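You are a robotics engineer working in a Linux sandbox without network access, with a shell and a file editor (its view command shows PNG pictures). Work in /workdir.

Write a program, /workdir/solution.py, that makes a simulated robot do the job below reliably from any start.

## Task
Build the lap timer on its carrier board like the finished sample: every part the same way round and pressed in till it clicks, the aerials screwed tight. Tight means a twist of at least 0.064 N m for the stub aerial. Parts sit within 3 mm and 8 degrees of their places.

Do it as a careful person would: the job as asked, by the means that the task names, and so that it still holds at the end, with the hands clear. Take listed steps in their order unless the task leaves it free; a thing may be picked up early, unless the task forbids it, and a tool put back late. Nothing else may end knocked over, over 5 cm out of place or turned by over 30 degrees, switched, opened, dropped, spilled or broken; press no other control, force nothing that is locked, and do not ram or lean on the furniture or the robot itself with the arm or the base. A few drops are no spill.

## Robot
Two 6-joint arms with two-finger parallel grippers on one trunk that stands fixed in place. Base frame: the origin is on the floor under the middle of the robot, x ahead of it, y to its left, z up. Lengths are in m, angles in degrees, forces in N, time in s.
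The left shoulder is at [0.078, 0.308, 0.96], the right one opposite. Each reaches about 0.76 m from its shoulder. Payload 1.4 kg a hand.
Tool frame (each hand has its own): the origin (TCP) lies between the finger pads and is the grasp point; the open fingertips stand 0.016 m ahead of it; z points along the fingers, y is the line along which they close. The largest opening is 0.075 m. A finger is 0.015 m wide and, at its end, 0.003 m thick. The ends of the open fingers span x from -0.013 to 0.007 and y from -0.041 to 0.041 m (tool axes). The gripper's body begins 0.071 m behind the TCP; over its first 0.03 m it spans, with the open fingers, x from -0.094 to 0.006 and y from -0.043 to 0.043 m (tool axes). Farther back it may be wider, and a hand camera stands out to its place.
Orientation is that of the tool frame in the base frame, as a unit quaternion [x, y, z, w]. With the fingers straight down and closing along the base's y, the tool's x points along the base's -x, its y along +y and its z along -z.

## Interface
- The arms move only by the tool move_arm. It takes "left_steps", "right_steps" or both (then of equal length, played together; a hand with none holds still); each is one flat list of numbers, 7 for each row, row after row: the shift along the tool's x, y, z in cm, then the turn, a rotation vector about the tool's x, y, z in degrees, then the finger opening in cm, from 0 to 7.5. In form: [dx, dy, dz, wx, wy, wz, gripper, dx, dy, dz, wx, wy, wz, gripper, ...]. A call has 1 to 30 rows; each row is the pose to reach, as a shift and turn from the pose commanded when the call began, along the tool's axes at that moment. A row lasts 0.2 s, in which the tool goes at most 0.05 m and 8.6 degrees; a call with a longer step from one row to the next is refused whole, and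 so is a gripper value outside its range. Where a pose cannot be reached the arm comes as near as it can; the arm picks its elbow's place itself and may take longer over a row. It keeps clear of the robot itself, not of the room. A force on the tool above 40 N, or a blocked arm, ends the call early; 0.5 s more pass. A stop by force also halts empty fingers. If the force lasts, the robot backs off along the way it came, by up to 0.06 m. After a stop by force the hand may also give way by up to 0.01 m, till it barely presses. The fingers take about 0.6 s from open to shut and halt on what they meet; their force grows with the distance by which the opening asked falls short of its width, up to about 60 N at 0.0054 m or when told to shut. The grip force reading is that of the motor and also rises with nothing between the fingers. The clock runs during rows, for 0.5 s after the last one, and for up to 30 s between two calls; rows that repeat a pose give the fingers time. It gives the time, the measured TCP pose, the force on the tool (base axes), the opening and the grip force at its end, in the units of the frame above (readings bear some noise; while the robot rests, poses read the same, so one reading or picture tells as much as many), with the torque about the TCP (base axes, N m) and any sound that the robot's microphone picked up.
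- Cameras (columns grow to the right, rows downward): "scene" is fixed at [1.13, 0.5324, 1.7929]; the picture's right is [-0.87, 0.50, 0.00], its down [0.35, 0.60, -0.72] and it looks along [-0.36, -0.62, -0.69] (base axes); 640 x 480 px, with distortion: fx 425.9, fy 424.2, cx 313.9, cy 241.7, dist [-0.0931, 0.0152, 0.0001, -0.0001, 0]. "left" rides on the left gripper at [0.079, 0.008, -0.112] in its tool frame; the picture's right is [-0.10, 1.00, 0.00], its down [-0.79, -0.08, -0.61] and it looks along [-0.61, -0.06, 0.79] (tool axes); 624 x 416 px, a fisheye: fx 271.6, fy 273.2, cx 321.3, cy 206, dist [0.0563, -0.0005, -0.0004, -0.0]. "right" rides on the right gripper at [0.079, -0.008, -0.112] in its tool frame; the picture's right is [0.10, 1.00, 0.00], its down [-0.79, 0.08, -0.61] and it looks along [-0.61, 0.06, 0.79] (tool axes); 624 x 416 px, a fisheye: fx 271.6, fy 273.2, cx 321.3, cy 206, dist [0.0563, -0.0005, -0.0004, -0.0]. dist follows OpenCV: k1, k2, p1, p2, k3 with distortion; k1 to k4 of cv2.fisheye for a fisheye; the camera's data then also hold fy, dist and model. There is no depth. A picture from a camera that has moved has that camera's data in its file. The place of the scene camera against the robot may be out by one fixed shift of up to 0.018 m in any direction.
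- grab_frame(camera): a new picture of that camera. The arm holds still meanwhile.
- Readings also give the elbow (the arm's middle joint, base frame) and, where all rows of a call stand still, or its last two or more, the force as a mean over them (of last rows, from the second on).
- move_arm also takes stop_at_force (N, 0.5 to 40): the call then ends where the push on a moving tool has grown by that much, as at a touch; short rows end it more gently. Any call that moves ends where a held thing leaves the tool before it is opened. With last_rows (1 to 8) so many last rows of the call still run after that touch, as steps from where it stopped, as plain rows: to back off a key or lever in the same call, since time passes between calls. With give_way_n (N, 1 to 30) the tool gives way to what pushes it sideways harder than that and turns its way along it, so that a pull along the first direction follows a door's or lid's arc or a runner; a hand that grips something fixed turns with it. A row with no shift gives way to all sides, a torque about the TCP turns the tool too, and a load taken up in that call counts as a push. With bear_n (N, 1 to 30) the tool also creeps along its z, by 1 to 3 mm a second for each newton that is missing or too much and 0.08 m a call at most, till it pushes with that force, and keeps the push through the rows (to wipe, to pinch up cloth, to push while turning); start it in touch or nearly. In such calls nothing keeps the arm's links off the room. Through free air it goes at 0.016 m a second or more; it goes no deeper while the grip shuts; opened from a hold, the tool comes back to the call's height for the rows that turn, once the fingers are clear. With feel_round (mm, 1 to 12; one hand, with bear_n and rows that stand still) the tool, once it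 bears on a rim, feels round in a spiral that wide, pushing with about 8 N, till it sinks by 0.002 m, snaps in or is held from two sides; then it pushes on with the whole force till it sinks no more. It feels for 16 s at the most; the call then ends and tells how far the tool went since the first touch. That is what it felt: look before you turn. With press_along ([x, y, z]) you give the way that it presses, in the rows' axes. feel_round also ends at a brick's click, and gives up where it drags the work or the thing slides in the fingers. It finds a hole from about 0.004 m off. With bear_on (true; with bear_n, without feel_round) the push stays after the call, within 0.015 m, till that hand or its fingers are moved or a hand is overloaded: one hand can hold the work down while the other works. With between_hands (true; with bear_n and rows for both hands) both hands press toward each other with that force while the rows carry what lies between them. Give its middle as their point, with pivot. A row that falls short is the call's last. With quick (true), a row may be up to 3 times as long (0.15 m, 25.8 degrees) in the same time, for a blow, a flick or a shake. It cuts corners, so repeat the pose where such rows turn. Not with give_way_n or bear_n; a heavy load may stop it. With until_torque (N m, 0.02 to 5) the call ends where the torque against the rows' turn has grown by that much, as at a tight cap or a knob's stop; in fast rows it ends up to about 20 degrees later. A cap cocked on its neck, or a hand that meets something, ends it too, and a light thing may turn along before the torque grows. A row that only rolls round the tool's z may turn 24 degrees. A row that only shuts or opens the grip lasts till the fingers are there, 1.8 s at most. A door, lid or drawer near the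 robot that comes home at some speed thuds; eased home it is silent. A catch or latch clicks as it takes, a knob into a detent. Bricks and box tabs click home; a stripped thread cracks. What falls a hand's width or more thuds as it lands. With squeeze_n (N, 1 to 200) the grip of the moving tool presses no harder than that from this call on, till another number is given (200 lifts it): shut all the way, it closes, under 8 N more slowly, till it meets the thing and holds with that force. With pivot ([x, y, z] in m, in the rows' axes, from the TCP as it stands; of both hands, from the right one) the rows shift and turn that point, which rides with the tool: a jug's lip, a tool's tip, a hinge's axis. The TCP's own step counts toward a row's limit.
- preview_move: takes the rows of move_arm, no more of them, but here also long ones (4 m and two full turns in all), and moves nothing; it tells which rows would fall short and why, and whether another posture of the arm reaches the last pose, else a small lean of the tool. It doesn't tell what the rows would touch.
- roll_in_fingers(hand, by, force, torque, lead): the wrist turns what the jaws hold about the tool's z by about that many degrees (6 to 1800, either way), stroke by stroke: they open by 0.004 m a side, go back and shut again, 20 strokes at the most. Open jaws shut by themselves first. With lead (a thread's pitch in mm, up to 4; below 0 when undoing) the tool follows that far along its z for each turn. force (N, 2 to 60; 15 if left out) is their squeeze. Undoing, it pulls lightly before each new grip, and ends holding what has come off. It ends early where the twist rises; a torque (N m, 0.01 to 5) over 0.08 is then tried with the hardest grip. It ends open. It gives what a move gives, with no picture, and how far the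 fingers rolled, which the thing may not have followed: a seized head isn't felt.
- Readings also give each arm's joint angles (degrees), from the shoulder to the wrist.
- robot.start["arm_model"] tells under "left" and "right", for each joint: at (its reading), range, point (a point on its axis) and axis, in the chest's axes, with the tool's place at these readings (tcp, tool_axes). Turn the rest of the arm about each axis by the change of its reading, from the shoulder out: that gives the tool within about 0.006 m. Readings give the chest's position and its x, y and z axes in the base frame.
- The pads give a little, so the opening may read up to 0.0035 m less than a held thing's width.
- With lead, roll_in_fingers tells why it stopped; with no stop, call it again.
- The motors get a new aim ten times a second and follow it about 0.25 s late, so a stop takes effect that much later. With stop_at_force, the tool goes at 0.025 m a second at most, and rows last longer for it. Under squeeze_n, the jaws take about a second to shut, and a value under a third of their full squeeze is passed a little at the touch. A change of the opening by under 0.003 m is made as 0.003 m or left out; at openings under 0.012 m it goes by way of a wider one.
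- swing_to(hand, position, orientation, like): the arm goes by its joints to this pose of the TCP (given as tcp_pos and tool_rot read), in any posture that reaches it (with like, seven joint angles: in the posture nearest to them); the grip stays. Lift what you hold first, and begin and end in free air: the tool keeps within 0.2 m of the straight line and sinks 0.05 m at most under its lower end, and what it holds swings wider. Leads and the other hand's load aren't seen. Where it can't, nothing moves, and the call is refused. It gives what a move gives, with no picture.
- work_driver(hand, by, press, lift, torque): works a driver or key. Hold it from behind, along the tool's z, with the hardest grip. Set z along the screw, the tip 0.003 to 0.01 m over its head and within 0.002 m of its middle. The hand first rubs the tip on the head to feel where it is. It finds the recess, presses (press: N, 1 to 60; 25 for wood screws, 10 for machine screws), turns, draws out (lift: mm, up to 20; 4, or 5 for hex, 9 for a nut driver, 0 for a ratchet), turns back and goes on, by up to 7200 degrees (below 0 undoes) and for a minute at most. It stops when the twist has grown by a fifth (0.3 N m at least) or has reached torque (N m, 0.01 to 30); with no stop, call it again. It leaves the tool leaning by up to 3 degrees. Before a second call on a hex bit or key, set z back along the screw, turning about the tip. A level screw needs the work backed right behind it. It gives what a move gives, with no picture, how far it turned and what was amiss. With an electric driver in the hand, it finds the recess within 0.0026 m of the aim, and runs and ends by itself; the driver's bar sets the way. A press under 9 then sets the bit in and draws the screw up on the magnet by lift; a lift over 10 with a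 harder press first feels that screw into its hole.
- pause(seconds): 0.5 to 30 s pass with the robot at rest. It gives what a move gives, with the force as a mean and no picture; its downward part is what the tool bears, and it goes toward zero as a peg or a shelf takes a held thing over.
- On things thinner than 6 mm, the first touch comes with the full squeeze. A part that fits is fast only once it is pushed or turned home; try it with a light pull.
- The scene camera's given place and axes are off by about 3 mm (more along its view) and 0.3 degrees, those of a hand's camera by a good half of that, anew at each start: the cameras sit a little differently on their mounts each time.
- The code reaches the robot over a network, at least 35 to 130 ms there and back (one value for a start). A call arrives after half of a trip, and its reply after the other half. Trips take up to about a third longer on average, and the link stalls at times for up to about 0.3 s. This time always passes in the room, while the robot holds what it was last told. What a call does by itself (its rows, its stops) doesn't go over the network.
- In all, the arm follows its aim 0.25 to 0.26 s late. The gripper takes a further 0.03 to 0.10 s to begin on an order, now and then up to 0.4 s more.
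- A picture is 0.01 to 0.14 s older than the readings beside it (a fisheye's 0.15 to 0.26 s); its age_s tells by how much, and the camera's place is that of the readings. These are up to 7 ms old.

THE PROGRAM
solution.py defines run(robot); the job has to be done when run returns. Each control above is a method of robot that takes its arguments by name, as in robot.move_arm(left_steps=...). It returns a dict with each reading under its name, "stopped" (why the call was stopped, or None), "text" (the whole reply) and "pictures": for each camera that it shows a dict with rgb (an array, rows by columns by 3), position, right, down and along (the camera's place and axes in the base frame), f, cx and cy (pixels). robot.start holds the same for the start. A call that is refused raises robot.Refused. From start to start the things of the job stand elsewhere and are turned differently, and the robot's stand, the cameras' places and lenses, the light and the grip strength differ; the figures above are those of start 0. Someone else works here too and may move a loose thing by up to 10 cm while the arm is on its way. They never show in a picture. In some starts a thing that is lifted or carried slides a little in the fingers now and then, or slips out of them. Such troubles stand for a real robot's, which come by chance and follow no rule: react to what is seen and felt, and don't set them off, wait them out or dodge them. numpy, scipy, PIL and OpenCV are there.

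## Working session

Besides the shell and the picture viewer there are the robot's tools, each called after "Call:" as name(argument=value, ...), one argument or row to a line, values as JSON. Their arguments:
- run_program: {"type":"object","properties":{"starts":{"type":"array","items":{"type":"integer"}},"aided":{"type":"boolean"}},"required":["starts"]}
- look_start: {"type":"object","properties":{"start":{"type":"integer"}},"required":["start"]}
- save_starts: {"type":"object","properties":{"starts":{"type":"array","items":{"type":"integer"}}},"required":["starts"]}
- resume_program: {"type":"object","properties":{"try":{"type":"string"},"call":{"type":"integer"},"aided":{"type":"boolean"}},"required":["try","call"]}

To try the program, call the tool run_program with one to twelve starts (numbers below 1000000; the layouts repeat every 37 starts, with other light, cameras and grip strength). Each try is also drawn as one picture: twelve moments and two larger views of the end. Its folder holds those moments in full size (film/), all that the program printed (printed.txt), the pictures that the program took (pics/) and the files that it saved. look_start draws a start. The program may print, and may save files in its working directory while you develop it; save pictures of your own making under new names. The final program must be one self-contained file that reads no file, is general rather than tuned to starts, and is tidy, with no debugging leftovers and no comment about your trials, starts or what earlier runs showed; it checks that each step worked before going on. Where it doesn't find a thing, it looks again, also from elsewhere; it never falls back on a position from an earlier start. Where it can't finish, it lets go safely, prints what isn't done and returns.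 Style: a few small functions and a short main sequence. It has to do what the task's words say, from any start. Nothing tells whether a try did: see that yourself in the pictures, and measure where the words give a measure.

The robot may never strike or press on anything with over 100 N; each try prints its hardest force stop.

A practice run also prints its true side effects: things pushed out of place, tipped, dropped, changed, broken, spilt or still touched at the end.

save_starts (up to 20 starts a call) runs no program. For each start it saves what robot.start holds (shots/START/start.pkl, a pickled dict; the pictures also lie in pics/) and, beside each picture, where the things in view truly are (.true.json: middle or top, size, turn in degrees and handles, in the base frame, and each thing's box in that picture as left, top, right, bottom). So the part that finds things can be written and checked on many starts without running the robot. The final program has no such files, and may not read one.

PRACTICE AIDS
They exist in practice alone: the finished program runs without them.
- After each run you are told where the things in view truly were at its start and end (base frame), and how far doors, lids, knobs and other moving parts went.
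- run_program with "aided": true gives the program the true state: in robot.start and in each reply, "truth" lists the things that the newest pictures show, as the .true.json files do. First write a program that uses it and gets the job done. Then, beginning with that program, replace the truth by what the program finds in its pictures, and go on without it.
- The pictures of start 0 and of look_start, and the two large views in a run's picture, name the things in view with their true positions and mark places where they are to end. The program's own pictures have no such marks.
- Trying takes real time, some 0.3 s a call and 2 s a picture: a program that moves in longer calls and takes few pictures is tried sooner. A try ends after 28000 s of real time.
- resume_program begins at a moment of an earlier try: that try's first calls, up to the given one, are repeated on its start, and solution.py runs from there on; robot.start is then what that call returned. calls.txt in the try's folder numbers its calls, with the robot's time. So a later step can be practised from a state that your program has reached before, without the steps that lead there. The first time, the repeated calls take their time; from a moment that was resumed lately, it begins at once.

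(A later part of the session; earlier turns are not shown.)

```bash
cd /workdir; cat > seg.sh <<'E'
#!/bin/bash
# seg.sh start from to [exclude] [width]
awk -v a=$2 -v b=$3 '{n=substr($1,2)+0; if($1 ~ /^\[[0-9]+$/ && n>=a && n<=b) print}' runs/${RUN:-030}_start$1/trace.txt | grep -vE "${4:-zzzz}" | sed -E 's/^\[([0-9]+) [0-9]+ [0-9\/]+\] +/\1 /; s/ +/ /g; s/\[ /[/g; s/; the commanded pose is now the measured one//; s/hand out of reach, approached as far as the arm can/OOR/; s/\(1 is at the shoulder\)//; s/array//' | cut -c1-${5:-200}
E
chmod +x seg.sh; ./seg.sh 577 131 220 "zzz" 260
```

```text
131 INSTALL stub aerial [58. -27. 5.9]
134 locate v36 m0.94 moved [-0.6 0.8 0.1 0. -0.2 -0.1] reg None
134 locate v36 m0.94 moved [-0.2 0.8 0.1 -0. -0.2 0.2] reg None
134 locate v36 m0.94 moved [-0.6 0.1 -0.2 0.1 0. 0.2] reg None
134 locate v36 m0.94 moved [-0.4 -1. -0.2 0.1 0. -0.6] reg None
134 scan v36 [-88. 283.2 4.9] ['cell [-30. 300.2 7.4] yaw -97 tilt 90 q1.00', 'stub aerial [-86.7 286.2 4.5] yaw -121 tilt 90 q0.95']
134 take stub aerial [-86.7 286.2 4.5] yaw -121 tilt 90 q0.95 left p-30 y-121 l-0 cost 10.4
136 lower 12 0 [0.5 0.2 0.3] lag [-0. 1.4 -2.9 2.7 1.2 2. ]
137 locate v37 m0.87 moved [2.7 -4. 0.6 0.1 0.1 0.2] reg None
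138 lower 26 0 [0.5 -0.1 0.8] lag [-0.4 0.2 -4.1 4.8 0.1 0.8]
141 FREE True 10.4
143 locate v38 m0.88 moved [1. -0.3 -1.7 -0.9 0.8 -1.2] reg None
143 taken w11.3 slip [-0.6 -0.3 0.1 0.2 0.6 -0.6]
143 goal SEAT ('p60 y15 l0', 'slack 37')
145 lower 12 0 [0.6 0.5 0.9] lag [-0.8 -0.1 -4.3 8. 0.6 4.2]
146 locate v39 m0.88 moved [1.1 0.2 0.1 0.3 -0.7 0.1] reg [3.4 1.6 0.8 0.6 -0.5 -0.2]
146 AT [3.7 -0.6 10.1 2.5 -8.8 -0.4] raw [4.5 -0.4 10.1 2.7 -9.1 -0.4] slip [-0.8 -0.2 0.1 0.3 1. -0.6] m0.88 
147 lower 8 1 [0.1 0.1 -1.5] lag [-0.8 -0.1 -4.3 8. 0.6 4.2]
149 locate v40 m0.88 moved [-0.2 0.2 -0.1 0.3 0.8 0.1] reg [3.3 1. 1.9 0.6 -0.6 -0.1]
149 ON [-0.6 -1.9 4.4 2.1 -7.1 -0.2] raw [-1.2 -1.9 4.4 2.3 -6.7 -0.1] slip [-0.5 -0.1 -0.6 0.4 0.6 -0.9] m0.88 want z5.1
152 lower 8 1 [0.5 -0.3 -0.3] lag [-0.8 -0.1 -4.3 8. 0.6 4.2]
153 HOOKED [2. 0.4] [0.8 0.2] [-1.1 0.3 1.9 0.4 0.3 -0.3]
154 locate v41 m0.91 moved [-0.2 -0.2 0. -0.1 -0.1 0.1] reg [3.2 1.3 4. 0.6 -0.9 0.1]
154 AT [-1.3 0.4 4.8 0.3 -0.1 -0. ] raw [-1.5 0.3 4.8 0.3 -0.2 0.1] slip [-0.5 -0.1 -0.5 0.4 0.7 -0.8] m0.91 
154 SITS False [1.3 4.8 0.3]
156 FREE True 9.1
158 lower 12 0 [0.3 1.3 -0.1] lag [-1.3 -1.7 3.7 -3.3 -1. -2.9]
159 locate v42 m0.92 moved [1. 0.2 -0.5 -0.2 0.5 0.1] reg [2.6 1.5 0.7 0.4 -0.3 -0.1]
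159 AT [-2.3 1.4 6.2 -2.1 8.6 -0. ] raw [-1.3 1.6 6. -2.2 8.9 0. ] slip [-0.5 -0.1 -0.9 0.5 0.4 -0.7] m0.92 
160 lower 8 1 [-0.4 -1.1 -0.1] lag [-1.3 -1.7 3.7 -3.3 -1. -2.9]
162 locate v43 m0.92 moved [1.3 0.3 -0.3 0.1 0.3 -0. ] reg [2.4 0.8 1.9 0.4 -0.5 -0. ]
162 ON [-1.8 3. 4.8 -1.6 8. 0.1] raw [0.4 3.5 4.3 -1.6 8.2 0.1] slip [-0.9 -0.1 -0.1 0.5 0.3 -0.8] m0.92 want z5.1
165 lower 8 1 [0.6 -0.9 0.7] lag [-1.3 -1.7 3.7 -3.3 -1. -2.9]
166 HOOKED [-2. -0.4] [-1. -0.2] [-0.1 -1.5 -1.2 -0.5 0.4 -0.8]
167 locate v44 m0.91 moved [0.3 0.3 0.5 0.2 -0.3 0. ] reg [3.9 2.8 3.6 0.5 -0.9 -0.1]
167 AT [1.3 0.1 2.3 -0.3 -0.3 -0.9] raw [1.5 0.2 2.3 -0.2 -0.4 -0.9] slip [-0.5 -0.2 0.1 0.5 0.4 -0.8] m0.91 
167 SITS True [1.3 2.3 0.4]
169 STROKE 105 4 105 w11.9 stud [-4.7 -3.3 -3.8] hand 0 (([69.3, -33.6, 32.4]), 75.0, 0)
169 TWIST tz 0.03 F [-5.6 1.6 6.3] Tfull [-0.08, 0.22, 0.03] arm [-40. 1.2]
170 <move_arm> {'left OOR': 'row 1 (row 1: the arm is stretched; short by 0.0 m and 17.0 degrees)'}
173 <move_arm> {'stopped': 'stopped in row 3 (left hand): the force on the tool passed its limit at 40 N (the readings are from after the stop)'}
176 FASTEN left p45 y15 l0 [-6.7 0. 33.7] 90 slack 17
177 <move_arm> {'stopped': 'stopped in row 3 (left hand): the force on the tool passed its limit at 40 N (the readings are from after the stop)'}
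182 <move_arm> {'stopped': 'stopped in row 1 (left hand): the force on the tool passed its limit at 40 N (the readings are from after the stop)'}
185 <move_arm> {'stopped': 'stopped in row 3 (left hand): the force on the tool passed its limit at 40 N (the readings are from after the stop)'}
187 TROUBLE the left arm was stopped on its way 
187 FASTEN left p40 y0 l0 [-5.9 1.6 47.3] 75 slack 19
188 <move_arm> {'stopped': 'stopped in row 3 (left hand): the force on the tool passed its limit at 40 N (the readings are from after the stop)'}
195 CARRIER [-20. 8.8 0. 0. 0. -0.3]
195 locate v45 m0.92 moved [0.9 -0.5 -2.1 -1. -1.6 -0.2] reg [-10.2 4.6 26.6 -2.2 -5. 0. ]
195 SITS True [1.1 0.3 1.9]
195 REVIEW True
195 TROUBLE the left arm was stopped on its way 
195 FASTEN left p50 y30 l0 [-7. -1.9 46.1] 120 slack 15
197 lower 12 0 [0.3 1.9 -0.6] lag [-1.9 0.6 -0.7 2.2 -1.1 -1.8]
198 CARRIER [-1.5 -2.7 0. 0. 0. 0.3]
199 lower 26 1 [2.7 1.4 3.9] lag [-1.9 0.6 -0.7 2.2 -1.1 -1.8]
203 <move_arm> {'stopped': 'stopped in row 2 (left hand): the force on the tool passed its limit at 40 N (the readings are from after the stop)'}
204 <swing_to> {'stopped': 'stopped (left hand): the force on the tool passed its limit at 40 N (the readings are from after the stop)'}
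205 <swing_to> {'stopped': 'stopped (left hand): the force on the tool passed its limit at 40 N (the readings are from after the stop)'}
205 STROKE 120 4 225 w12.0 stud [1.9 -1.1 1. ] hand [-3.8 -2.5 0.9 -0.2 -0.1 -0.3] (([70.3, -33.6, 31.4]), -45.0, 0)
205 TWIST tz 0.07 F [-5.7 -0.2 6.6] Tfull [-0.08, 0.28, 0.07] arm [-19.3 -8.6]
205 SCREWED False 120 225 (([70.3, -33.6, 31.4]), -45.0, 0)
210 locate v48 m0.11 moved [-0.2 -2. 3.7 6.8 -2.4 1.5] reg None
210 REVIEW False
212 locate v49 m0.06 moved [0.8 -3.1 0.8 -4.3 -2.6 1.3] reg [-3.2 -3.9 -0. 0.2 -0.1 -0.1]
212 locate v49 m0.05 moved [0.5 -4.1 1.1 -5.2 -2.3 0.7] reg [-3.2 -3.9 -0. 0.2 -0.1 -0.1]
212 locate v49 m0.43 moved [0.3 -2.4 1.6 -3.6 -4.6 6.7] reg [-3.2 -3.9 -0. 0.2 -0.1 -0.1]
212 locate v49 m0.32 moved [0.4 -0. -0. -0.1 -0. 0. ] reg [-3.2 -3.9 -0. 0.2 -0.1 -0.1]
212 locate v49 m0.44 moved [0.2 0.1 1.8 -0.4 -2.5 3.1] reg [-3.2 -3.9 -0. 0.2 -0.1 -0.1]
212 locate v49 m0.43 moved [-0.5 -1.1 0.1 -0. -0. -6.3] reg [-3.2 -3.9 -0. 0.2 -0.1 -0.1]
212 locate v49 m0.64 moved [-0.1 -0.4 0.2 -0.1 -0. 3.7] reg [-3.2 -3.9 -0. 0.2 -0.1 -0.1]
212 locate v49 m0.35 moved [2. -0.9 0.5 -0.3 -2. 3.2] reg [-3.2 -3.9 -0. 0.2 -0.1 -0.1]
212 locate v49 m0.56 moved [0. -2.2 0.2 -1.4 0.7 0.6] reg [-3.2 -3.9 -0. 0.2 -0.1 -0.1]
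212 locate v49 m0.08 moved [1. -2.4 0.9 -4.4 -3.3 3.1] reg [-3.2 -3.9 -0. 0.2 -0.1 -0.1]
212 locate v49 m0.03 moved [-0.4 -1.8 0.4 -2.5 -1.6 -2.9] reg [-3.2 -3.9 -0. 0.2 -0.1 -0.1]
212 locate v49 m0.43 moved [0.2 -2.5 1.4 -4.3 -3. 6.8] reg [-3.2 -3.9 -0. 0.2 -0.1 -0.1]
212 locate v49 m0.47 moved [-0.1 -0.5 1.3 -0.4 -1.3 -3.3] reg [-3.2 -3.9 -0. 0.2 -0.1 -0.1]
212 locate v49 m0.44 moved [0.4 -2.3 0.4 -0.9 -2.3 1.3] reg [-3.2 -3.9 -0. 0.2 -0.1 -0.1]
212 locate v49 m0.47 moved [-1. -0.4 1.1 -2.1 -1.6 -2.5] reg [-3.2 -3.9 -0. 0.2 -0.1 -0.1]
212 locate v49 m0.24 moved [1.1 0.6 0.1 -1.4 -0.8 -0.1] reg [-3.2 -3.9 -0. 0.2 -0.1 -0.1]
212 locate v49 m0.32 moved [2.9 -1.5 1.5 -0.2 -1. 1.1] reg [-3.2 -3.9 -0. 0.2 -0.1 -0.1]
212 locate v49 m0.62 moved [-0.6 0. 0.2 -0.1 -0. 5.4] reg [-3.2 -3.9 -0. 0.2 -0.1 -0.1]
212 locate v49 m0.43 moved [0.1 0.5 -0.1 -0.2 -0. -2.3] reg [-3.2 -3.9 -0. 0.2 -0.1 -0.1]
212 locate v49 m0.44 moved [0.4 2.7 0.1 -0.2 -0.1 1.4] reg [-3.2 -3.9 -0. 0.2 -0.1 -0.1]
212 locate v49 m0.44 moved [-0.5 0.6 0.1 -0.1 0. 2.3] reg [-3.2 -3.9 -0. 0.2 -0.1 -0.1]
212 locate v49 m0.45 moved [0.4 0.6 -0. -0.2 0. -6.1] reg [-3.2 -3.9 -0. 0.2 -0.1 -0.1]
212 locate v49 m0.52 moved [1.4 1. -0.6 3.7 0.3 2.3] reg [-3.2 -3.9 -0. 0.2 -0.1 -0.1]
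212 locate v49 m0.10 moved [0.1 -3.4 0.9 -4.4 -2.1 -3.3] reg [-3.2 -3.9 -0. 0.2 -0.1 -0.1]
212 locate v49 m0.42 moved [1.9 -0.4 0.7 -1.3 -4.8 7.6] reg [-3.2 -3.9 -0. 0.2 -0.1 -0.1]
212 locate v49 m0.10 moved [-1.2 -3.1 0.2 -2.2 0.1 -6.8] reg [-3.2 -3.9 -0. 0.2 -0.1 -0.1]
212 locate v49 m0.23 moved [-1.7 -2.7 0.4 -1.4 2.2 -6.5] reg [-3.2 -3.9 -0. 0.2 -0.1 -0.1]
212 locate v49 m0.48 moved [0.4 -0.6 1.7 -4.3 -5.7 0.7] reg [-3.2 -3.9 -0. 0.2 -0.1 -0.1]
212 locate v49 m0.04 moved [-0.6 -1.2 0.4 -2.9 -1.5 -2.7] reg [-3.2 -3.9 -0. 0.2 -0.1 -0.1]
212 locate v49 m0.30 moved [1.2 0.8 0. -0.1 0. -0. ] reg [-3.2 -3.9 -0. 0.2 -0.1 -0.1]
212 locate v49 m0.44 moved [2. -1.7 -1. -1.5 0.7 -1.4] reg [-3.2 -3.9 -0. 0.2 -0.1 -0.1]
212 locate v49 m0.07 moved [-0.1 -3.9 1.3 -6.6 -3. -2.3] reg [-3.2 -3.9 -0. 0.2 -0.1 -0.1]
212 locate v49 m0.02 moved [0.5 -3. 1.1 -6.3 -3.7 -1.5] reg [-3.2 -3.9 -0. 0.2 -0.1 -0.1]
212 locate v49 m0.48 moved [0.7 -0.3 -0.5 -3.7 2.4 2.5] reg [-3.2 -3.9 -0. 0.2 -0.1 -0.1]
212 locate v49 m0.05 moved [-0.5 -2.7 0.7 -3.2 -1.5 -3.2] reg [-3.2 -3.9 -0. 0.2 -0.1 -0.1]
212 locate v49 m0.46 moved [1.5 -1.5 -0.4 -0.5 -4. 1.6] reg [-3.2 -3.9 -0. 0.2 -0.1 -0.1]
212 locate v49 m0.49 moved [-0.7 -2.3 0.3 -0.1 1.4 -4. ] reg [-3.2 -3.9 -0. 0.2 -0.1 -0.1]
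212 locate v49 m0.46 moved [0.2 -0.1 1.3 -3.9 -4.3 -1.5] reg [-3.2 -3.9 -0. 0.2 -0.1 -0.1]
212 locate v49 m0.41 moved [-0. -1.6 0.1 -0.2 0.1 -3.1] reg [-3.2 -3.9 -0. 0.2 -0.1 -0.1]
212 locate v49 m0.36 moved [1.1 -0.3 1.7 -4.2 -4. 2.8] reg [-3.2 -3.9 -0. 0.2 -0.1 -0.1]
212 locate v49 m0.64 moved [-0.2 -0.3 0.2 -0.1 -0. 4.6] reg [-3.2 -3.9 -0. 0.2 -0.1 -0.1]
212 locate v49 m0.49 moved [0.5 1. -0. -0.1 -0.1 0.2] reg [-3.2 -3.9 -0. 0.2 -0.1 -0.1]
212 locate v49 m0.46 moved [0.9 2.2 -0. -0.3 -0.2 2.4] reg [-3.2 -3.9 -0. 0.2 -0.1 -0.1]
212 locate v49 m0.44 moved [-0.1 0.4 0. -0.1 0. 2. ] reg [-3.2 -3.9 -0. 0.2 -0.1 -0.1]
212 locate v49 m0.50 moved [1.4 0.9 0.6 -3.7 0.4 -1.4] reg [-3.2 -3.9 -0. 0.2 -0.1 -0.1]
212 locate v49 m0.52 moved [1.2 1.1 -0.4 2.9 0.1 -0.4] reg [-3.2 -3.9 -0. 0.2 -0.1 -0.1]
212 locate v49 m0.43 moved [1.3 -0.3 0.9 -1.1 -3.9 6.1] reg [-3.2 -3.9 -0. 0.2 -0.1 -0.1]
212 locate v49 m0.17 moved [-0.3 -4.1 0.9 -5.9 -1.8 -4.3] reg [-3.2 -3.9 -0. 0.2 -0.1 -0.1]
212 locate v49 m0.05 moved [-0.1 -3.5 1.1 -6.2 -2.4 -1.5] reg [-3.2 -3.9 -0. 0.2 -0.1 -0.1]
212 locate v49 m0.47 moved [0.6 -0.2 1.8 -4.6 -5.5 -0.1] reg [-3.2 -3.9 -0. 0.2 -0.1 -0.1]
212 locate v49 m0.25 moved [-1.6 -3. 0.5 -3.1 1.5 -5.9] reg [-3.2 -3.9 -0. 0.2 -0.1 -0.1]
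212 locate v49 m0.26 moved [0.1 0.5 -0.4 -2.2 -0.8 1.3] reg [-3.2 -3.9 -0. 0.2 -0.1 -0.1]
212 locate v49 m0.04 moved [0.6 -3.6 1. -5.8 -2.3 -0.1] reg [-3.2 -3.9 -0. 0.2 -0.1 -0.1]
212 locate v49 m0.06 moved [0.1 -2.6 0.7 -3.6 -1.8 -2.7] reg [-3.2 -3.9 -0. 0.2 -0.1 -0.1]
212 locate v49 m0.28 moved [-0.2 0.1 -0.1 0. -0. -0.3] reg [-3.2 -3.9 -0. 0.2 -0.1 -0.1]
212 locate v49 m0.10 moved [-0. -3.6 1. -5.6 -1.9 -4.6] reg [-3.2 -3.9 -0. 0.2 -0.1 -0.1]
212 locate v49 m0.42 moved [0.7 -0. 0.1 -0.2 -0. 4.9] reg [-3.2 -3.9 -0. 0.2 -0.1 -0.1]
212 locate v49 m0.37 moved [1.1 -2.6 0. -0.2 0. 1.5] reg [-3.2 -3.9 -0. 0.2 -0.1 -0.1]
212 locate v49 m0.53 moved [-0.6 -4.3 -0.5 -2.1 0.9 -4.9] reg [-3.2 -3.9 -0. 0.2 -0.1 -0.1]
212 locate v49 m0.36 moved [-0.4 -1.9 2.1 -4. -1.9 -3.7] reg [-3.2 -3.9 -0. 0.2 -0.1 -0.1]
212 locate v49 m0.64 moved [-0.3 -0.9 0.2 -0.1 -0. 4.7] reg [-3.2 -3.9 -0. 0.2 -0.1 -0.1]
212 locate v49 m0.33 moved [3. -0.1 1.8 -1.5 -4.6 2.3] reg [-3.2 -3.9 -0. 0.2 -0.1 -0.1]
212 locate v49 m0.58 moved [1.5 -1.7 1.5 -0.6 -2. 1.1] reg [-3.2 -3.9 -0. 0.2 -0.1 -0.1]
212 locate v49 m0.47 moved [-0.6 1.1 -0.1 -0.2 -0.1 -6.6] reg [-3.2 -3.9 -0. 0.2 -0.1 -0.1]
212 locate v49 m0.44 moved [-0. 1.2 0. -0.1 0. 2.5] reg [-3.2 -3.9 -0. 0.2 -0.1 -0.1]
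212 locate v49 m0.46 moved [0.8 2.3 -0. -0.3 -0.2 1.6] reg [-3.2 -3.9 -0. 0.2 -0.1 -0.1]
212 locate v49 m0.40 moved [1.5 -0.7 -2. -4. -1.7 -2.7] reg [-3.2 -3.9 -0. 0.2 -0.1 -0.1]
212 locate v49 m0.51 moved [1.5 -0.1 -0.1 0.1 0. 2. ] reg [-3.2 -3.9 -0. 0.2 -0.1 -0.1]
212 locate v49 m0.44 moved [0.8 0. 0.5 -1. -3.4 5.1] reg [-3.2 -3.9 -0. 0.2 -0.1 -0.1]
212 locate v49 m0.20 moved [0.1 -3.7 0.4 -2.2 -2. -3.1] reg [-3.2 -3.9 -0. 0.2 -0.1 -0.1]
212 locate v49 m0.10 moved [0.1 -3.5 0.9 -4.6 -2.2 -2.9] reg [-3.2 -3.9 -0. 0.2 -0.1 -0.1]
212 locate v49 m0.28 moved [-0.9 0.5 0. -0.1 -0. 3.1] reg [-3.2 -3.9 -0. 0.2 -0.1 -0.1]
212 locate v49 m0.42 moved [1. -2.1 -0.8 -1.6 -3. 4.7] reg [-3.2 -3.9 -0. 0.2 -0.1 -0.1]
212 locate v49 m0.04 moved [0.5 -3.5 1. -6.1 -2.1 -0.6] reg [-3.2 -3.9 -0. 0.2 -0.1 -0.1]
212 locate v49 m-0.01 moved [-0.4 -3.6 1. -5.1 -2.5 -6.4] reg [-3.2 -3.9 -0. 0.2 -0.1 -0.1]
212 locate v49 m0.86 moved [0.3 0. 0. -0.1 0.1 2.2] reg [-3.2 -3.9 -0. 0.2 -0.1 -0.1]
212 locate v49 m0.51 moved [1. -1.9 0. 0.1 0.4 -1.7] reg [-3.2 -3.9 -0. 0.2 -0.1 -0.1]
212 locate v49 m0.67 moved [1.9 -2. 0.1 0.7 1.1 3.6] reg [-3.2 -3.9 -0. 0.2 -0.1 -0.1]
212 locate v49 m0.76 moved [-0.2 -0.4 0. 0.3 0.4 2.6] reg [-3.2 -3.9 -0. 0.2 -0.1 -0.1]
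212 locate v49 m0.69 moved [1.9 0.7 0. 0.2 0.1 -5.9] reg [-3.2 -3.9 -0. 0.2 -0.1 -0.1]
212 locate v49 m0.61 moved [2. 1.3 -0.2 -0.8 0.9 0.5] reg [-3.2 -3.9 -0. 0.2 -0.1 -0.1]
212 locate v49 m0.87 moved [2.7 0.5 0.3 -0.8 2. 4.1] reg [-3.2 -3.9 -0. 0.2 -0.1 -0.1]
212 locate v49 m0.64 moved [0.4 0.3 -0.3 2.8 -2.4 -7.9] reg [-3.2 -3.9 -0. 0.2 -0.1 -0.1]
212 locate v49 m0.45 moved [1.5 2.9 0.1 -0. -0.1 1.3] reg [-3.2 -3.9 -0. 0.2 -0.1 -0.1]
212 locate v49 m0.43 moved [0. 0.3 -0.2 -0.1 0. 0.5] reg [-3.2 -3.9 -0. 0.2 -0.1 -0.1]
212 locate v49 m0.42 moved [0.7 4. 0. -0.1 -0. -1.6] reg [-3.2 -3.9 -0. 0.2 -0.1 -0.1]
212 locate v49 m0.43 moved [0.1 -0.2 0. -0.1 0. -0.3] reg [-3.2 -3.9 -0. 0.2 -0.1 -0.1]
212 locate v49 m0.45 moved [0.9 -0. 0. -0.1 0. -3.4] reg [-3.2 -3.9 -0. 0.2 -0.1 -0.1]
212 locate v49 m0.49 moved [1.5 -0.7 0.1 -0.4 3.3 8.1] reg [-3.2 -3.9 -0. 0.2 -0.1 -0.1]
212 locate v49 m0.45 moved [1.1 -0.2 0.3 -3.3 -3.1 6.3] reg [-3.2 -3.9 -0. 0.2 -0.1 -0.1]
212 locate v49 m0.04 moved [-0.2 -3.6 1. -5.4 -2.6 -4.9] reg [-3.2 -3.9 -0. 0.2 -0.1 -0.1]
212 locate v49 m0.14 moved [-0.5 -3.3 0.6 -2.9 -2.1 -4. ] reg [-3.2 -3.9 -0. 0.2 -0.1 -0.1]
212 locate v49 m0.03 moved [-0.3 -1.8 0.5 -2.7 -1.7 -2.9] reg [-3.2 -3.9 -0. 0.2 -0.1 -0.1]
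212 locate v49 m0.46 moved [0.4 -0.9 1.8 -5. -4.9 2.8] reg [-3.2 -3.9 -0. 0.2 -0.1 -0.1]
212 locate v49 m-0.05 moved [-0.8 -0.8 1.9 -3.9 -1.7 -1.6] reg [-3.2 -3.9 -0. 0.2 -0.1 -0.1]
212 locate v49 m0.28 moved [0.9 0.5 0. -0.1 0. 1.8] reg [-3.2 -3.9 -0. 0.2 -0.1 -0.1]
212 locate v49 m0.48 moved [-0.4 1.2 -0.1 -0.2 -0.1 -6.1] reg [-3.2 -3.9 -0. 0.2 -0.1 -0.1]
212 locate v49 m0.44 moved [0.1 2.7 0.1 -0.2 -0.1 1.3] reg [-3.2 -3.9 -0. 0.2 -0.1 -0.1]
212 locate v49 m0.44 moved [0. -1.2 -0.2 -0.2 -0.1 -1. ] reg [-3.2 -3.9 -0. 0.2 -0.1 -0.1]
212 locate v49 m0.42 moved [0.1 2.3 -0.3 -0.2 -0.1 -0.3] reg [-3.2 -3.9 -0. 0.2 -0.1 -0.1]
212 locate v49 m0.52 moved [1.5 1.3 -0.4 2.7 -0. -1.7] reg [-3.2 -3.9 -0. 0.2 -0.1 -0.1]
212 locate v49 m0.46 moved [-0.2 -0.3 0. -0. -0. 1.9] reg [-3.2 -3.9 -0. 0.2 -0.1 -0.1]
212 locate v49 m0.23 moved [-0.1 -3.9 0.3 -2.1 -2.2 -4.6] reg [-3.2 -3.9 -0. 0.2 -0.1 -0.1]
212 locate v49 m0.03 moved [-1.4 -1.6 1.3 -4.2 -0.8 -5.2] reg [-3.2 -3.9 -0. 0.2 -0.1 -0.1]
212 locate v49 m0.06 moved [-0.1 -3.6 1.4 -6.9 -2.4 -2. ] reg [-3.2 -3.9 -0. 0.2 -0.1 -0.1]
212 locate v49 m0.47 moved [1.1 -1.1 1.8 -4.7 -6.1 3.2] reg [-3.2 -3.9 -0. 0.2 -0.1 -0.1]
212 locate v49 m0.31 moved [-0.1 0.9 0.3 -0. -0.2 1. ] reg [-3.2 -3.9 -0. 0.2 -0.1 -0.1]
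212 locate v49 m0.11 moved [-0.2 -3.2 -0.1 -1.9 -1. -1.1] reg [-3.2 -3.9 -0. 0.2 -0.1 -0.1]
212 locate v49 m0.41 moved [-0. -0.5 -0. -0.2 0. -0.5] reg [-3.2 -3.9 -0. 0.2 -0.1 -0.1]
212 locate v49 m0.42 moved [1.1 3.9 0. -0.2 -0. -0.9] reg [-3.2 -3.9 -0. 0.2 -0.1 -0.1]
212 locate v49 m0.51 moved [1.7 0.7 -0.4 2.6 0.3 0.9] reg [-3.2 -3.9 -0. 0.2 -0.1 -0.1]
212 locate v49 m0.43 moved [1.5 -0.3 -1.5 -1.4 1.2 -2.5] reg [-3.2 -3.9 -0. 0.2 -0.1 -0.1]
< truncated lines 178-207 >
....2 -3.9 -0. 0.2 -0.1 -0.1]
212 locate v49 m0.48 moved [1.5 -0.1 0.3 -5.1 0.3 -1.5] reg [-3.2 -3.9 -0. 0.2 -0.1 -0.1]
212 locate v49 m0.51 moved [1.3 0.3 -0.4 3. 0.6 3.6] reg [-3.2 -3.9 -0. 0.2 -0.1 -0.1]
212 locate v49 m0.44 moved [0.4 -0.9 1. -3.4 -2.8 4.6] reg [-3.2 -3.9 -0. 0.2 -0.1 -0.1]
212 locate v49 m0.15 moved [-0.5 -4.1 0.9 -5.9 -1.8 -5. ] reg [-3.2 -3.9 -0. 0.2 -0.1 -0.1]
212 locate v49 m0.07 moved [-0.1 -4. 1.2 -7. -3.3 -2.2] reg [-3.2 -3.9 -0. 0.2 -0.1 -0.1]
212 locate v49 m0.44 moved [-0.2 -0. 1.5 -4.7 -3.7 -1.5] reg [-3.2 -3.9 -0. 0.2 -0.1 -0.1]
212 locate v49 m0.16 moved [-0.7 -1.2 0.3 -3.5 -1.3 -3.6] reg [-3.2 -3.9 -0. 0.2 -0.1 -0.1]
212 locate v49 m0.25 moved [-0.3 0.1 -0.7 -2.1 -0.1 -0.2] reg [-3.2 -3.9 -0. 0.2 -0.1 -0.1]
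212 locate v49 m0.31 moved [0.2 0.7 0.3 -0.1 -0.1 2.1] reg [-3.2 -3.9 -0. 0.2 -0.1 -0.1]
212 locate v49 m0.48 moved [0.3 2.6 -0.1 -0.1 -0.1 -1.8] reg [-3.2 -3.9 -0. 0.2 -0.1 -0.1]
212 locate v49 m0.42 moved [0.7 3. -0. -0.2 -0. -0.6] reg [-3.2 -3.9 -0. 0.2 -0.1 -0.1]
212 locate v49 m0.44 moved [0.1 0.1 0.1 -0.1 0. -2.7] reg [-3.2 -3.9 -0. 0.2 -0.1 -0.1]
212 locate v49 m0.41 moved [1.4 0. -1.7 -2.9 -1.9 -2.7] reg [-3.2 -3.9 -0. 0.2 -0.1 -0.1]
212 locate v49 m0.49 moved [0.7 -0.7 -0.1 -0.3 3.1 7. ] reg [-3.2 -3.9 -0. 0.2 -0.1 -0.1]
212 locate v49 m0.44 moved [0.7 0.3 0.4 -1. -2.7 6.2] reg [-3.2 -3.9 -0. 0.2 -0.1 -0.1]
212 locate v49 m0.25 moved [-0. 0.4 -0.6 -1.2 0. -0.9] reg [-3.2 -3.9 -0. 0.2 -0.1 -0.1]
212 locate v49 m0.27 moved [2.5 -2.7 0.3 -4.2 -0.9 -1.2] reg [-3.2 -3.9 -0. 0.2 -0.1 -0.1]
212 locate v49 m0.30 moved [1.2 2. 0. -0.1 -0. 0.1] reg [-3.2 -3.9 -0. 0.2 -0.1 -0.1]
212 locate v49 m0.23 moved [-0.1 -0.2 -0.6 5.6 -0.1 0.9] reg [-3.2 -3.9 -0. 0.2 -0.1 -0.1]
212 locate v49 m0.43 moved [0.2 -0.2 -0.2 -0.2 -0.1 -1.2] reg [-3.2 -3.9 -0. 0.2 -0.1 -0.1]
212 locate v49 m0.41 moved [1. 3.6 -0. -0.1 -0.1 1.4] reg [-3.2 -3.9 -0. 0.2 -0.1 -0.1]
212 locate v49 m0.39 moved [1.1 1.3 -0.2 -0.1 0.2 1.6] reg [-3.2 -3.9 -0. 0.2 -0.1 -0.1]
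212 locate v49 m0.44 moved [1.7 -0.2 -0.2 -2.1 -0.2 -3.4] reg [-3.2 -3.9 -0. 0.2 -0.1 -0.1]
212 locate v49 m0.52 moved [1.7 0. -0.3 2.3 0.8 4.7] reg [-3.2 -3.9 -0. 0.2 -0.1 -0.1]
212 locate v49 m0.44 moved [1.2 0.4 0.1 -3.4 -2.9 5. ] reg [-3.2 -3.9 -0. 0.2 -0.1 -0.1]
212 locate v49 m0.11 moved [0.5 -3.4 1.2 -6.7 -2.2 -1.8] reg [-3.2 -3.9 -0. 0.2 -0.1 -0.1]
212 locate v49 m0.45 moved [0.8 -0.3 1.2 -4.4 -5.7 -0.1] reg [-3.2 -3.9 -0. 0.2 -0.1 -0.1]
212 locate v49 m0.20 moved [0.1 -1.4 -0.2 1.2 -0.2 1.3] reg [-3.2 -3.9 -0. 0.2 -0.1 -0.1]
212 locate v49 m0.31 moved [1.6 2.8 -0. -0. -0. -0.6] reg [-3.2 -3.9 -0. 0.2 -0.1 -0.1]
212 locate v49 m0.52 moved [0.5 -0.5 -0.6 -0.6 2.2 -6.6] reg [-3.2 -3.9 -0. 0.2 -0.1 -0.1]
212 locate v49 m0.50 moved [0.2 0.1 -0.6 -0. 2.8 -1.7] reg [-3.2 -3.9 -0. 0.2 -0.1 -0.1]
212 locate v49 m0.07 moved [-0. -3.7 1. -5.4 -2.5 -4. ] reg [-3.2 -3.9 -0. 0.2 -0.1 -0.1]
212 locate v49 m0.05 moved [0.3 -4.5 1.1 -5.8 -2.4 -0.7] reg [-3.2 -3.9 -0. 0.2 -0.1 -0.1]
212 locate v49 m0.52 moved [-1.5 -1.3 -0. -0.1 0. -3.7] reg [-3.2 -3.9 -0. 0.2 -0.1 -0.1]
212 locate v49 m0.39 moved [1. -1.1 0. -0.1 0.1 -2.7] reg [-3.2 -3.9 -0. 0.2 -0.1 -0.1]
212 locate v49 m0.09 moved [-0.1 -2.9 0.9 -3.7 -2.3 -1.7] reg [-3.2 -3.9 -0. 0.2 -0.1 -0.1]
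212 locate v49 m0.51 moved [1. -1.5 2.5 -6. -4.8 2.5] reg [-3.2 -3.9 -0. 0.2 -0.1 -0.1]
212 locate v49 m0.43 moved [-0.5 -1.7 -0. -0.1 0.1 -4.2] reg [-3.2 -3.9 -0. 0.2 -0.1 -0.1]
212 locate v49 m0.18 moved [-0.6 -3.9 1.7 -0.9 -0.1 2.2] reg [-3.2 -3.9 -0. 0.2 -0.1 -0.1]
212 locate v49 m0.44 moved [-0.6 3. -0.1 -0.1 0. -3.1] reg [-3.2 -3.9 -0. 0.2 -0.1 -0.1]
212 locate v49 m0.44 moved [0.4 2.6 0. -0.2 -0.1 1. ] reg [-3.2 -3.9 -0. 0.2 -0.1 -0.1]
212 locate v49 m0.44 moved [-0.7 0.7 -0. -0.2 -0. 5.8] reg [-3.2 -3.9 -0. 0.2 -0.1 -0.1]
212 locate v49 m0.31 moved [0.7 -0.6 1.6 -1.9 -2.4 -0.2] reg [-3.2 -3.9 -0. 0.2 -0.1 -0.1]
212 locate v49 m0.24 moved [0.1 -0.6 -0.5 5.3 3. -0.5] reg [-3.2 -3.9 -0. 0.2 -0.1 -0.1]
212 locate v49 m0.18 moved [-0.1 1.5 0. 2.7 3.5 0.8] reg [-3.2 -3.9 -0. 0.2 -0.1 -0.1]
212 locate v49 m0.36 moved [0.3 0.2 0.1 -1.5 -0.8 9.8] reg [-3.2 -3.9 -0. 0.2 -0.1 -0.1]
212 locate v49 m0.60 moved [-2.2 1.5 -1.5 0.1 0.2 -0.4] reg [-3.2 -3.9 -0. 0.2 -0.1 -0.1]
212 locate v49 m0.32 moved [-1.5 4.2 2.4 -2.8 -0.6 -2.9] reg [-3.2 -3.9 -0. 0.2 -0.1 -0.1]
212 locate v49 m0.27 moved [-1.3 0.6 0. -0.1 -0. 0.7] reg [-3.2 -3.9 -0. 0.2 -0.1 -0.1]
212 locate v49 m0.46 moved [-0.6 1.1 -0. -0.2 -0. -6.4] reg [-3.2 -3.9 -0. 0.2 -0.1 -0.1]
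212 locate v49 m0.42 moved [0.2 2.1 0. -0.1 -0. -1.1] reg [-3.2 -3.9 -0. 0.2 -0.1 -0.1]
212 locate v49 m0.44 moved [-0.3 0.7 0.1 -0.1 -0. -1.8] reg [-3.2 -3.9 -0. 0.2 -0.1 -0.1]
212 locate v49 m0.50 moved [1.4 0.3 0.1 -4. -0.1 -1.5] reg [-3.2 -3.9 -0. 0.2 -0.1 -0.1]
212 locate v49 m0.52 moved [1.3 1.1 -0.5 3.3 0. -0.1] reg [-3.2 -3.9 -0. 0.2 -0.1 -0.1]
212 locate v49 m0.45 moved [-0. -0.4 0.4 -3.3 -1.6 4.5] reg [-3.2 -3.9 -0. 0.2 -0.1 -0.1]
212 locate v49 m0.04 moved [-0.4 -3.6 1. -6. -1.9 -2.7] reg [-3.2 -3.9 -0. 0.2 -0.1 -0.1]
212 locate v49 m0.44 moved [0.5 0.3 1.6 -4.6 -4.7 -0.5] reg [-3.2 -3.9 -0. 0.2 -0.1 -0.1]
212 locate v49 m0.16 moved [-0.5 -4.2 0.9 -5.8 -1.7 -5. ] reg [-3.2 -3.9 -0. 0.2 -0.1 -0.1]
212 locate v49 m0.02 moved [0.6 -2.5 1. -4.7 -2.8 -1.7] reg [-3.2 -3.9 -0. 0.2 -0.1 -0.1]
212 locate v49 m0.30 moved [1.2 0.9 0.1 -0.1 0. 0.2] reg [-3.2 -3.9 -0. 0.2 -0.1 -0.1]
212 locate v49 m0.25 moved [-1.6 -2.9 0.4 -3. 0.6 -5.7] reg [-3.2 -3.9 -0. 0.2 -0.1 -0.1]
212 locate v49 m0.09 moved [0. -3.5 1.1 -5.6 -2.2 -4.3] reg [-3.2 -3.9 -0. 0.2 -0.1 -0.1]
212 locate v49 m0.05 moved [0.8 -2.9 1. -5.8 -2.2 -0.2] reg [-3.2 -3.9 -0. 0.2 -0.1 -0.1]
212 locate v49 m0.32 moved [-0.3 -0.6 0. -0.1 -0. -0.5] reg [-3.2 -3.9 -0. 0.2 -0.1 -0.1]
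212 locate v49 m0.64 moved [-0.2 -0.4 0.2 -0.1 -0. 4.2] reg [-3.2 -3.9 -0. 0.2 -0.1 -0.1]
212 locate v49 m0.35 moved [0.2 -1.2 -0.1 0. -0.1 5.5] reg [-3.2 -3.9 -0. 0.2 -0.1 -0.1]
212 locate v49 m0.46 moved [3.1 -2.1 0.1 1.9 0.1 -0.5] reg [-3.2 -3.9 -0. 0.2 -0.1 -0.1]
212 locate v49 m0.33 moved [-0.2 -0.9 -0.2 -0. -0.1 1.6] reg [-3.2 -3.9 -0. 0.2 -0.1 -0.1]
212 locate v49 m0.46 moved [-0.6 1.2 -0. -0.2 -0. -6.4] reg [-3.2 -3.9 -0. 0.2 -0.1 -0.1]
212 locate v49 m0.43 moved [0. -0.2 -0.3 -0.2 -0. 0.5] reg [-3.2 -3.9 -0. 0.2 -0.1 -0.1]
212 locate v49 m0.42 moved [0.2 2.1 0. -0.1 -0. -1.2] reg [-3.2 -3.9 -0. 0.2 -0.1 -0.1]
212 locate v49 m0.46 moved [0.5 0.6 -0. -0.2 0. -5.6] reg [-3.2 -3.9 -0. 0.2 -0.1 -0.1]
212 locate v49 m0.50 moved [1. -1.3 0.4 -1.2 2.9 7.3] reg [-3.2 -3.9 -0. 0.2 -0.1 -0.1]
212 locate v49 m0.44 moved [0.7 -0.6 0.3 -3.2 -3.4 6.3] reg [-3.2 -3.9 -0. 0.2 -0.1 -0.1]
212 locate v49 m0.34 moved [2. -0.4 0.8 -5.2 -5. 3.5] reg [-3.2 -3.9 -0. 0.2 -0.1 -0.1]
212 locate v49 m0.25 moved [1.7 -4.1 0.8 -5.1 -1.4 -5.2] reg [-3.2 -3.9 -0. 0.2 -0.1 -0.1]
212 locate v49 m0.25 moved [0.7 -3.3 1.2 -4.6 -3.3 -2. ] reg [-3.2 -3.9 -0. 0.2 -0.1 -0.1]
212 locate v49 m0.31 moved [1.4 1.6 0. -0. -0.1 -1.2] reg [-3.2 -3.9 -0. 0.2 -0.1 -0.1]
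212 locate v49 m0.28 moved [-0.4 1.2 -0. -0.1 -0. 2.3] reg [-3.2 -3.9 -0. 0.2 -0.1 -0.1]
212 locate v49 m0.18 moved [2. -4.1 0.3 -4.6 -1.2 -3.8] reg [-3.2 -3.9 -0. 0.2 -0.1 -0.1]
212 locate v49 m0.42 moved [0.3 0.6 -0.5 0.2 3.6 1.9] reg [-3.2 -3.9 -0. 0.2 -0.1 -0.1]
212 locate v49 m0.28 moved [-0.7 0.7 -0.1 -1.4 1.8 3.4] reg [-3.2 -3.9 -0. 0.2 -0.1 -0.1]
212 locate v49 m0.23 moved [-2.7 0.4 -0. -0.6 1.7 -6.5] reg [-3.2 -3.9 -0. 0.2 -0.1 -0.1]
212 locate v49 m0.28 moved [-0.9 0.4 0.1 -1.2 1.2 -2.9] reg [-3.2 -3.9 -0. 0.2 -0.1 -0.1]
212 locate v49 m0.05 moved [0.9 1.5 -0.1 -0.1 -0. 5.3] reg [-3.2 -3.9 -0. 0.2 -0.1 -0.1]
212 locate v49 m0.36 moved [-0.9 1.5 -0.2 -4.8 -0.1 -3.9] reg [-3.2 -3.9 -0. 0.2 -0.1 -0.1]
212 locate v49 m0.42 moved [-0.9 -2. 0.9 -0.3 0.9 2.9] reg [-3.2 -3.9 -0. 0.2 -0.1 -0.1]
212 locate v49 m0.05 moved [0.9 -1.6 -0.1 0.1 0.2 0.9] reg [-3.2 -3.9 -0. 0.2 -0.1 -0.1]
212 locate v49 m0.49 moved [0.5 1. -0. -0.1 -0.1 0.6] reg [-3.2 -3.9 -0. 0.2 -0.1 -0.1]
212 locate v49 m0.48 moved [2. 0.4 -0.3 -5.4 0.5 -2.4] reg [-3.2 -3.9 -0. 0.2 -0.1 -0.1]
212 locate v49 m0.42 moved [1.1 3.8 0. -0.2 -0. -1.1] reg [-3.2 -3.9 -0. 0.2 -0.1 -0.1]
212 locate v49 m0.43 moved [2. 1.2 -1. -1. 1.2 -4.8] reg [-3.2 -3.9 -0. 0.2 -0.1 -0.1]
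212 locate v49 m0.51 moved [1.3 1. -0.4 2.8 0. -0.2] reg [-3.2 -3.9 -0. 0.2 -0.1 -0.1]
212 locate v49 m0.46 moved [0.6 -0.9 2.1 -4.9 -6. 1.6] reg [-3.2 -3.9 -0. 0.2 -0.1 -0.1]
212 locate v49 m0.44 moved [0.1 -0.4 1.1 -2. -2.2 2.6] reg [-3.2 -3.9 -0. 0.2 -0.1 -0.1]
212 locate v49 m0.24 moved [0.2 -3.7 0.5 -2.9 -2.6 -3.2] reg [-3.2 -3.9 -0. 0.2 -0.1 -0.1]
212 locate v49 m0.15 moved [0.4 -4. 1.1 -7. -1.6 -2.1] reg [-3.2 -3.9 -0. 0.2 -0.1 -0.1]
212 locate v49 m-0.05 moved [0.1 -2.4 0.8 -4.1 -3.1 0.8] reg [-3.2 -3.9 -0. 0.2 -0.1 -0.1]
212 locate v49 m0.07 moved [0.4 -3.4 1.1 -6.8 -1.5 0.1] reg [-3.2 -3.9 -0. 0.2 -0.1 -0.1]
212 locate v49 m0.32 moved [2.4 2.8 -0. 0. -0.1 -2.6] reg [-3.2 -3.9 -0. 0.2 -0.1 -0.1]
212 locate v49 m0.02 moved [0.8 -2.7 1.1 -6.2 -3.3 0.2] reg [-3.2 -3.9 -0. 0.2 -0.1 -0.1]
212 locate v49 m0.16 moved [0.4 -3.4 1.1 -4.8 -1.6 -4.6] reg [-3.2 -3.9 -0. 0.2 -0.1 -0.1]
212 locate v49 m0.37 moved [0.2 -2.7 1.6 -4.4 -3.7 4.9] reg [-3.2 -3.9 -0. 0.2 -0.1 -0.1]
212 locate v49 m0.62 moved [-0.4 0.5 0.1 -0. -0. 4.6] reg [-3.2 -3.9 -0. 0.2 -0.1 -0.1]
212 locate v49 m0.60 moved [-1. -0.2 0.1 -0. -0.1 -2.7] reg [-3.2 -3.9 -0. 0.2 -0.1 -0.1]
212 locate v49 m0.60 moved [-0.7 -1.4 0.2 -0. -0. -1.9] reg [-3.2 -3.9 -0. 0.2 -0.1 -0.1]
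212 locate v49 m0.35 moved [1.9 -1.4 0.3 0.5 -2.6 3.6] reg [-3.2 -3.9 -0. 0.2 -0.1 -0.1]
212 locate v49 m0.60 moved [-0.8 -2.2 0.2 -0.1 -0. 4.2] reg [-3.2 -3.9 -0. 0.2 -0.1 -0.1]
212 locate v49 m0.62 moved [-1.7 -0. 0. -0. -0.1 -4.5] reg [-3.2 -3.9 -0. 0.2 -0.1 -0.1]
212 locate v49 m0.59 moved [-1.2 -2.4 0.2 -0. -0. -2.4] reg [-3.2 -3.9 -0. 0.2 -0.1 -0.1]
212 locate v49 m0.39 moved [-3. -0.4 1.1 -4.5 3.7 -8.3] reg [-3.2 -3.9 -0. 0.2 -0.1 -0.1]
212 locate v49 m0.40 moved [0.1 2.1 -0. -0.1 -0. -1.4] reg [-3.2 -3.9 -0. 0.2 -0.1 -0.1]
212 locate v49 m0.40 moved [-0.9 3.8 0. -0.3 0.1 0.4] reg [-3.2 -3.9 -0. 0.2 -0.1 -0.1]
212 locate v49 m0.40 moved [-0.9 2.2 0. -0.1 -0. -3.3] reg [-3.2 -3.9 -0. 0.2 -0.1 -0.1]
212 locate v49 m0.29 moved [1.1 -0.3 0.1 -1.1 1.9 1.1] reg [-3.2 -3.9 -0. 0.2 -0.1 -0.1]
212 locate v49 m0.17 moved [-0.1 0.3 -1.7 3.4 1.3 -0.2] reg [-3.2 -3.9 -0. 0.2 -0.1 -0.1]
212 locate v49 m0.15 moved [0.8 -1.4 -0.4 4.2 1.9 -0.4] reg [-3.2 -3.9 -0. 0.2 -0.1 -0.1]
212 locate v49 m0.23 moved [-0. -0.3 0.1 -1. 1.7 5.1] reg [-3.2 -3.9 -0. 0.2 -0.1 -0.1]
212 locate v49 m0.40 moved [-2.2 0.9 -1.9 -1. 1. 2.7] reg [-3.2 -3.9 -0. 0.2 -0.1 -0.1]
212 locate v49 m0.32 moved [-3. -2.2 0.1 0. 0. -4.3] reg [-3.2 -3.9 -0. 0.2 -0.1 -0.1]
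212 locate v49 m0.27 moved [-0.2 0.7 -0. -0. -0. -1.2] reg [-3.2 -3.9 -0. 0.2 -0.1 -0.1]
212 locate v49 m0.49 moved [0.4 0.4 -0.1 -0.1 -0.1 0.4] reg [-3.2 -3.9 -0. 0.2 -0.1 -0.1]
212 locate v49 m0.43 moved [0.8 2.3 0. -0.2 0. -0. ] reg [-3.2 -3.9 -0. 0.2 -0.1 -0.1]
212 locate v49 m0.43 moved [-0.1 0.8 -0.6 -4.6 -3.3 -0.8] reg [-3.2 -3.9 -0. 0.2 -0.1 -0.1]
212 locate v49 m0.44 moved [2.2 0. -1.2 -1.4 0.4 -1. ] reg [-3.2 -3.9 -0. 0.2 -0.1 -0.1]
212 locate v49 m0.49 moved [1. -1. 0. -1. 3.4 8.3] reg [-3.2 -3.9 -0. 0.2 -0.1 -0.1]
212 locate v49 m0.41 moved [2.1 -0.1 0.1 -0.8 -5.5 8.6] reg [-3.2 -3.9 -0. 0.2 -0.1 -0.1]
212 locate v49 m0.12 moved [-0.9 -3.3 0.2 -2.5 -1.2 -6.1] reg [-3.2 -3.9 -0. 0.2 -0.1 -0.1]
212 locate v49 m0.07 moved [0.2 -3.7 1.2 -6.3 -2.8 -0.6] reg [-3.2 -3.9 -0. 0.2 -0.1 -0.1]
212 locate v49 m0.47 moved [0.2 -1. 1.6 -5. -4.6 3.2] reg [-3.2 -3.9 -0. 0.2 -0.1 -0.1]
212 locate v49 m0.04 moved [-1.3 -1.9 0.9 -5.6 -0.5 -7.1] reg [-3.2 -3.9 -0. 0.2 -0.1 -0.1]
212 locate v49 m0.04 moved [0.4 -3.9 1. -5.2 -2.4 0.5] reg [-3.2 -3.9 -0. 0.2 -0.1 -0.1]
212 locate v49 m0.30 moved [1.7 2.9 -0. -0.1 0. 0.2] reg [-3.2 -3.9 -0. 0.2 -0.1 -0.1]
212 locate v49 m0.29 moved [-1.4 -0.1 0.1 0.8 1.5 -0.7] reg [-3.2 -3.9 -0. 0.2 -0.1 -0.1]
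212 locate v49 m0.35 moved [-0.7 4.7 0.1 -0.1 -0.1 -2.7] reg [-3.2 -3.9 -0. 0.2 -0.1 -0.1]
212 locate v49 m0.31 moved [0.2 0.1 -0.1 -1. 2.5 -3.4] reg [-3.2 -3.9 -0. 0.2 -0.1 -0.1]
212 locate v49 m0.49 moved [1.4 -0.7 -0.4 2. -0.9 7.2] reg [-3.2 -3.9 -0. 0.2 -0.1 -0.1]
212 locate v49 m0.26 moved [0.6 -1.1 -0.4 3. 2.5 -0.1] reg [-3.2 -3.9 -0. 0.2 -0.1 -0.1]
212 locate v49 m0.30 moved [0.8 -2. 0. 0. 0.1 -3.4] reg [-3.2 -3.9 -0. 0.2 -0.1 -0.1]
212 locate v49 m0.14 moved [-0.5 2.2 -2.1 2.7 1.1 3.5] reg [-3.2 -3.9 -0. 0.2 -0.1 -0.1]
212 locate v49 m0.49 moved [1.9 1.4 0.4 -4.8 0.3 -1.6] reg [-3.2 -3.9 -0. 0.2 -0.1 -0.1]
212 locate v49 m0.51 moved [1.3 1. -0.4 2.9 0.1 -0.2] reg [-3.2 -3.9 -0. 0.2 -0.1 -0.1]
212 locate v49 m0.10 moved [-0.4 -3.6 1. -6.2 -2. -4.5] reg [-3.2 -3.9 -0. 0.2 -0.1 -0.1]
212 locate v49 m0.52 moved [0.9 1.7 -0.6 -3.8 -2.2 4.6] reg [-3.2 -3.9 -0. 0.2 -0.1 -0.1]
212 locate v49 m0.41 moved [0.2 0.7 0.2 -0.1 -0. 1. ] reg [-3.2 -3.9 -0. 0.2 -0.1 -0.1]
212 locate v49 m0.43 moved [0.8 3.8 -0. -0.1 -0.3 1.9] reg [-3.2 -3.9 -0. 0.2 -0.1 -0.1]
212 locate v49 m0.04 moved [-1.7 -1.9 0.5 -3.4 -0.4 -6.7] reg [-3.2 -3.9 -0. 0.2 -0.1 -0.1]
212 locate v49 m0.07 moved [-0.8 -3.9 0.7 -4.6 -1. -4.9] reg [-3.2 -3.9 -0. 0.2 -0.1 -0.1]
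212 locate v49 m0.46 moved [0.6 -0.9 2.2 -5. -6.1 1.4] reg [-3.2 -3.9 -0. 0.2 -0.1 -0.1]
212 locate v49 m0.44 moved [0.2 -0.1 1.2 -1.6 -2.3 3.1] reg [-3.2 -3.9 -0. 0.2 -0.1 -0.1]
212 locate v49 m0.03 moved [-0. -1.5 0.7 -4.5 -2.9 -0.8] reg [-3.2 -3.9 -0. 0.2 -0.1 -0.1]
212 locate v49 m0.31 moved [2.3 3.1 -0. 0. -0.1 -2.4] reg [-3.2 -3.9 -0. 0.2 -0.1 -0.1]
212 locate v49 m0.43 moved [-0.3 0.4 -0.2 -0.1 0. 1.5] reg [-3.2 -3.9 -0. 0.2 -0.1 -0.1]
212 locate v49 m0.39 moved [1. 0.9 -0.2 -0.1 0.1 1.3] reg [-3.2 -3.9 -0. 0.2 -0.1 -0.1]
212 locate v49 m0.43 moved [1.1 -0.4 -1. -0.8 1.3 -4. ] reg [-3.2 -3.9 -0. 0.2 -0.1 -0.1]
212 locate v49 m0.51 moved [0.6 -0. -1. 4.1 0.3 3.9] reg [-3.2 -3.9 -0. 0.2 -0.1 -0.1]
212 locate v49 m0.44 moved [0.7 2.4 0. -0.2 -0.1 1.5] reg [-3.2 -3.9 -0. 0.2 -0.1 -0.1]
212 locate v49 m0.06 moved [-0.4 -2.4 0.7 -2.6 -1. -4.2] reg [-3.2 -3.9 -0. 0.2 -0.1 -0.1]
212 locate v49 m0.11 moved [-0.2 -3.6 1. -5.8 -1.9 -4.9] reg [-3.2 -3.9 -0. 0.2 -0.1 -0.1]
212 locate v49 m0.42 moved [1.9 -1.3 0.8 -2.3 -5.6 11.2] reg [-3.2 -3.9 -0. 0.2 -0.1 -0.1]
212 locate v49 m0.32 moved [0.6 -1. 1.5 -5.1 -4.2 -1.3] reg [-3.2 -3.9 -0. 0.2 -0.1 -0.1]
212 locate v49 m0.30 moved [1.4 -0.3 0.1 -0.1 -0. -2.9] reg [-3.2 -3.9 -0. 0.2 -0.1 -0.1]
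212 scan v49 [55.4 -34.3 36.9] ['stub aerial [64.1 -37.1 25.1] yaw -1 tilt 0 q0.55']
212 take stub aerial [64.1 -37.1 25.1] yaw -1 tilt 0 q0.55 left p45 y-61 l-0 cost 4.0
214 lower 12 0 [22.8 2.8 18.5] lag [0. 0. 0. 0. 0. 0.]
215 locate v50 m0.87 moved [-2.9 1.5 0.7 0.1 -0.2 1.7] reg [-3.2 -5.2 2.3 0. -0.2 -0.2]
216 lower 26 0 [25.1 11. 1. ] lag [0. 0. 0. 0. 0. 0.]
216 ABANDON w20.4 [35.9 -35.5 31.2]
219 TROUBLE the hand did not get down to the stub aerial 
```

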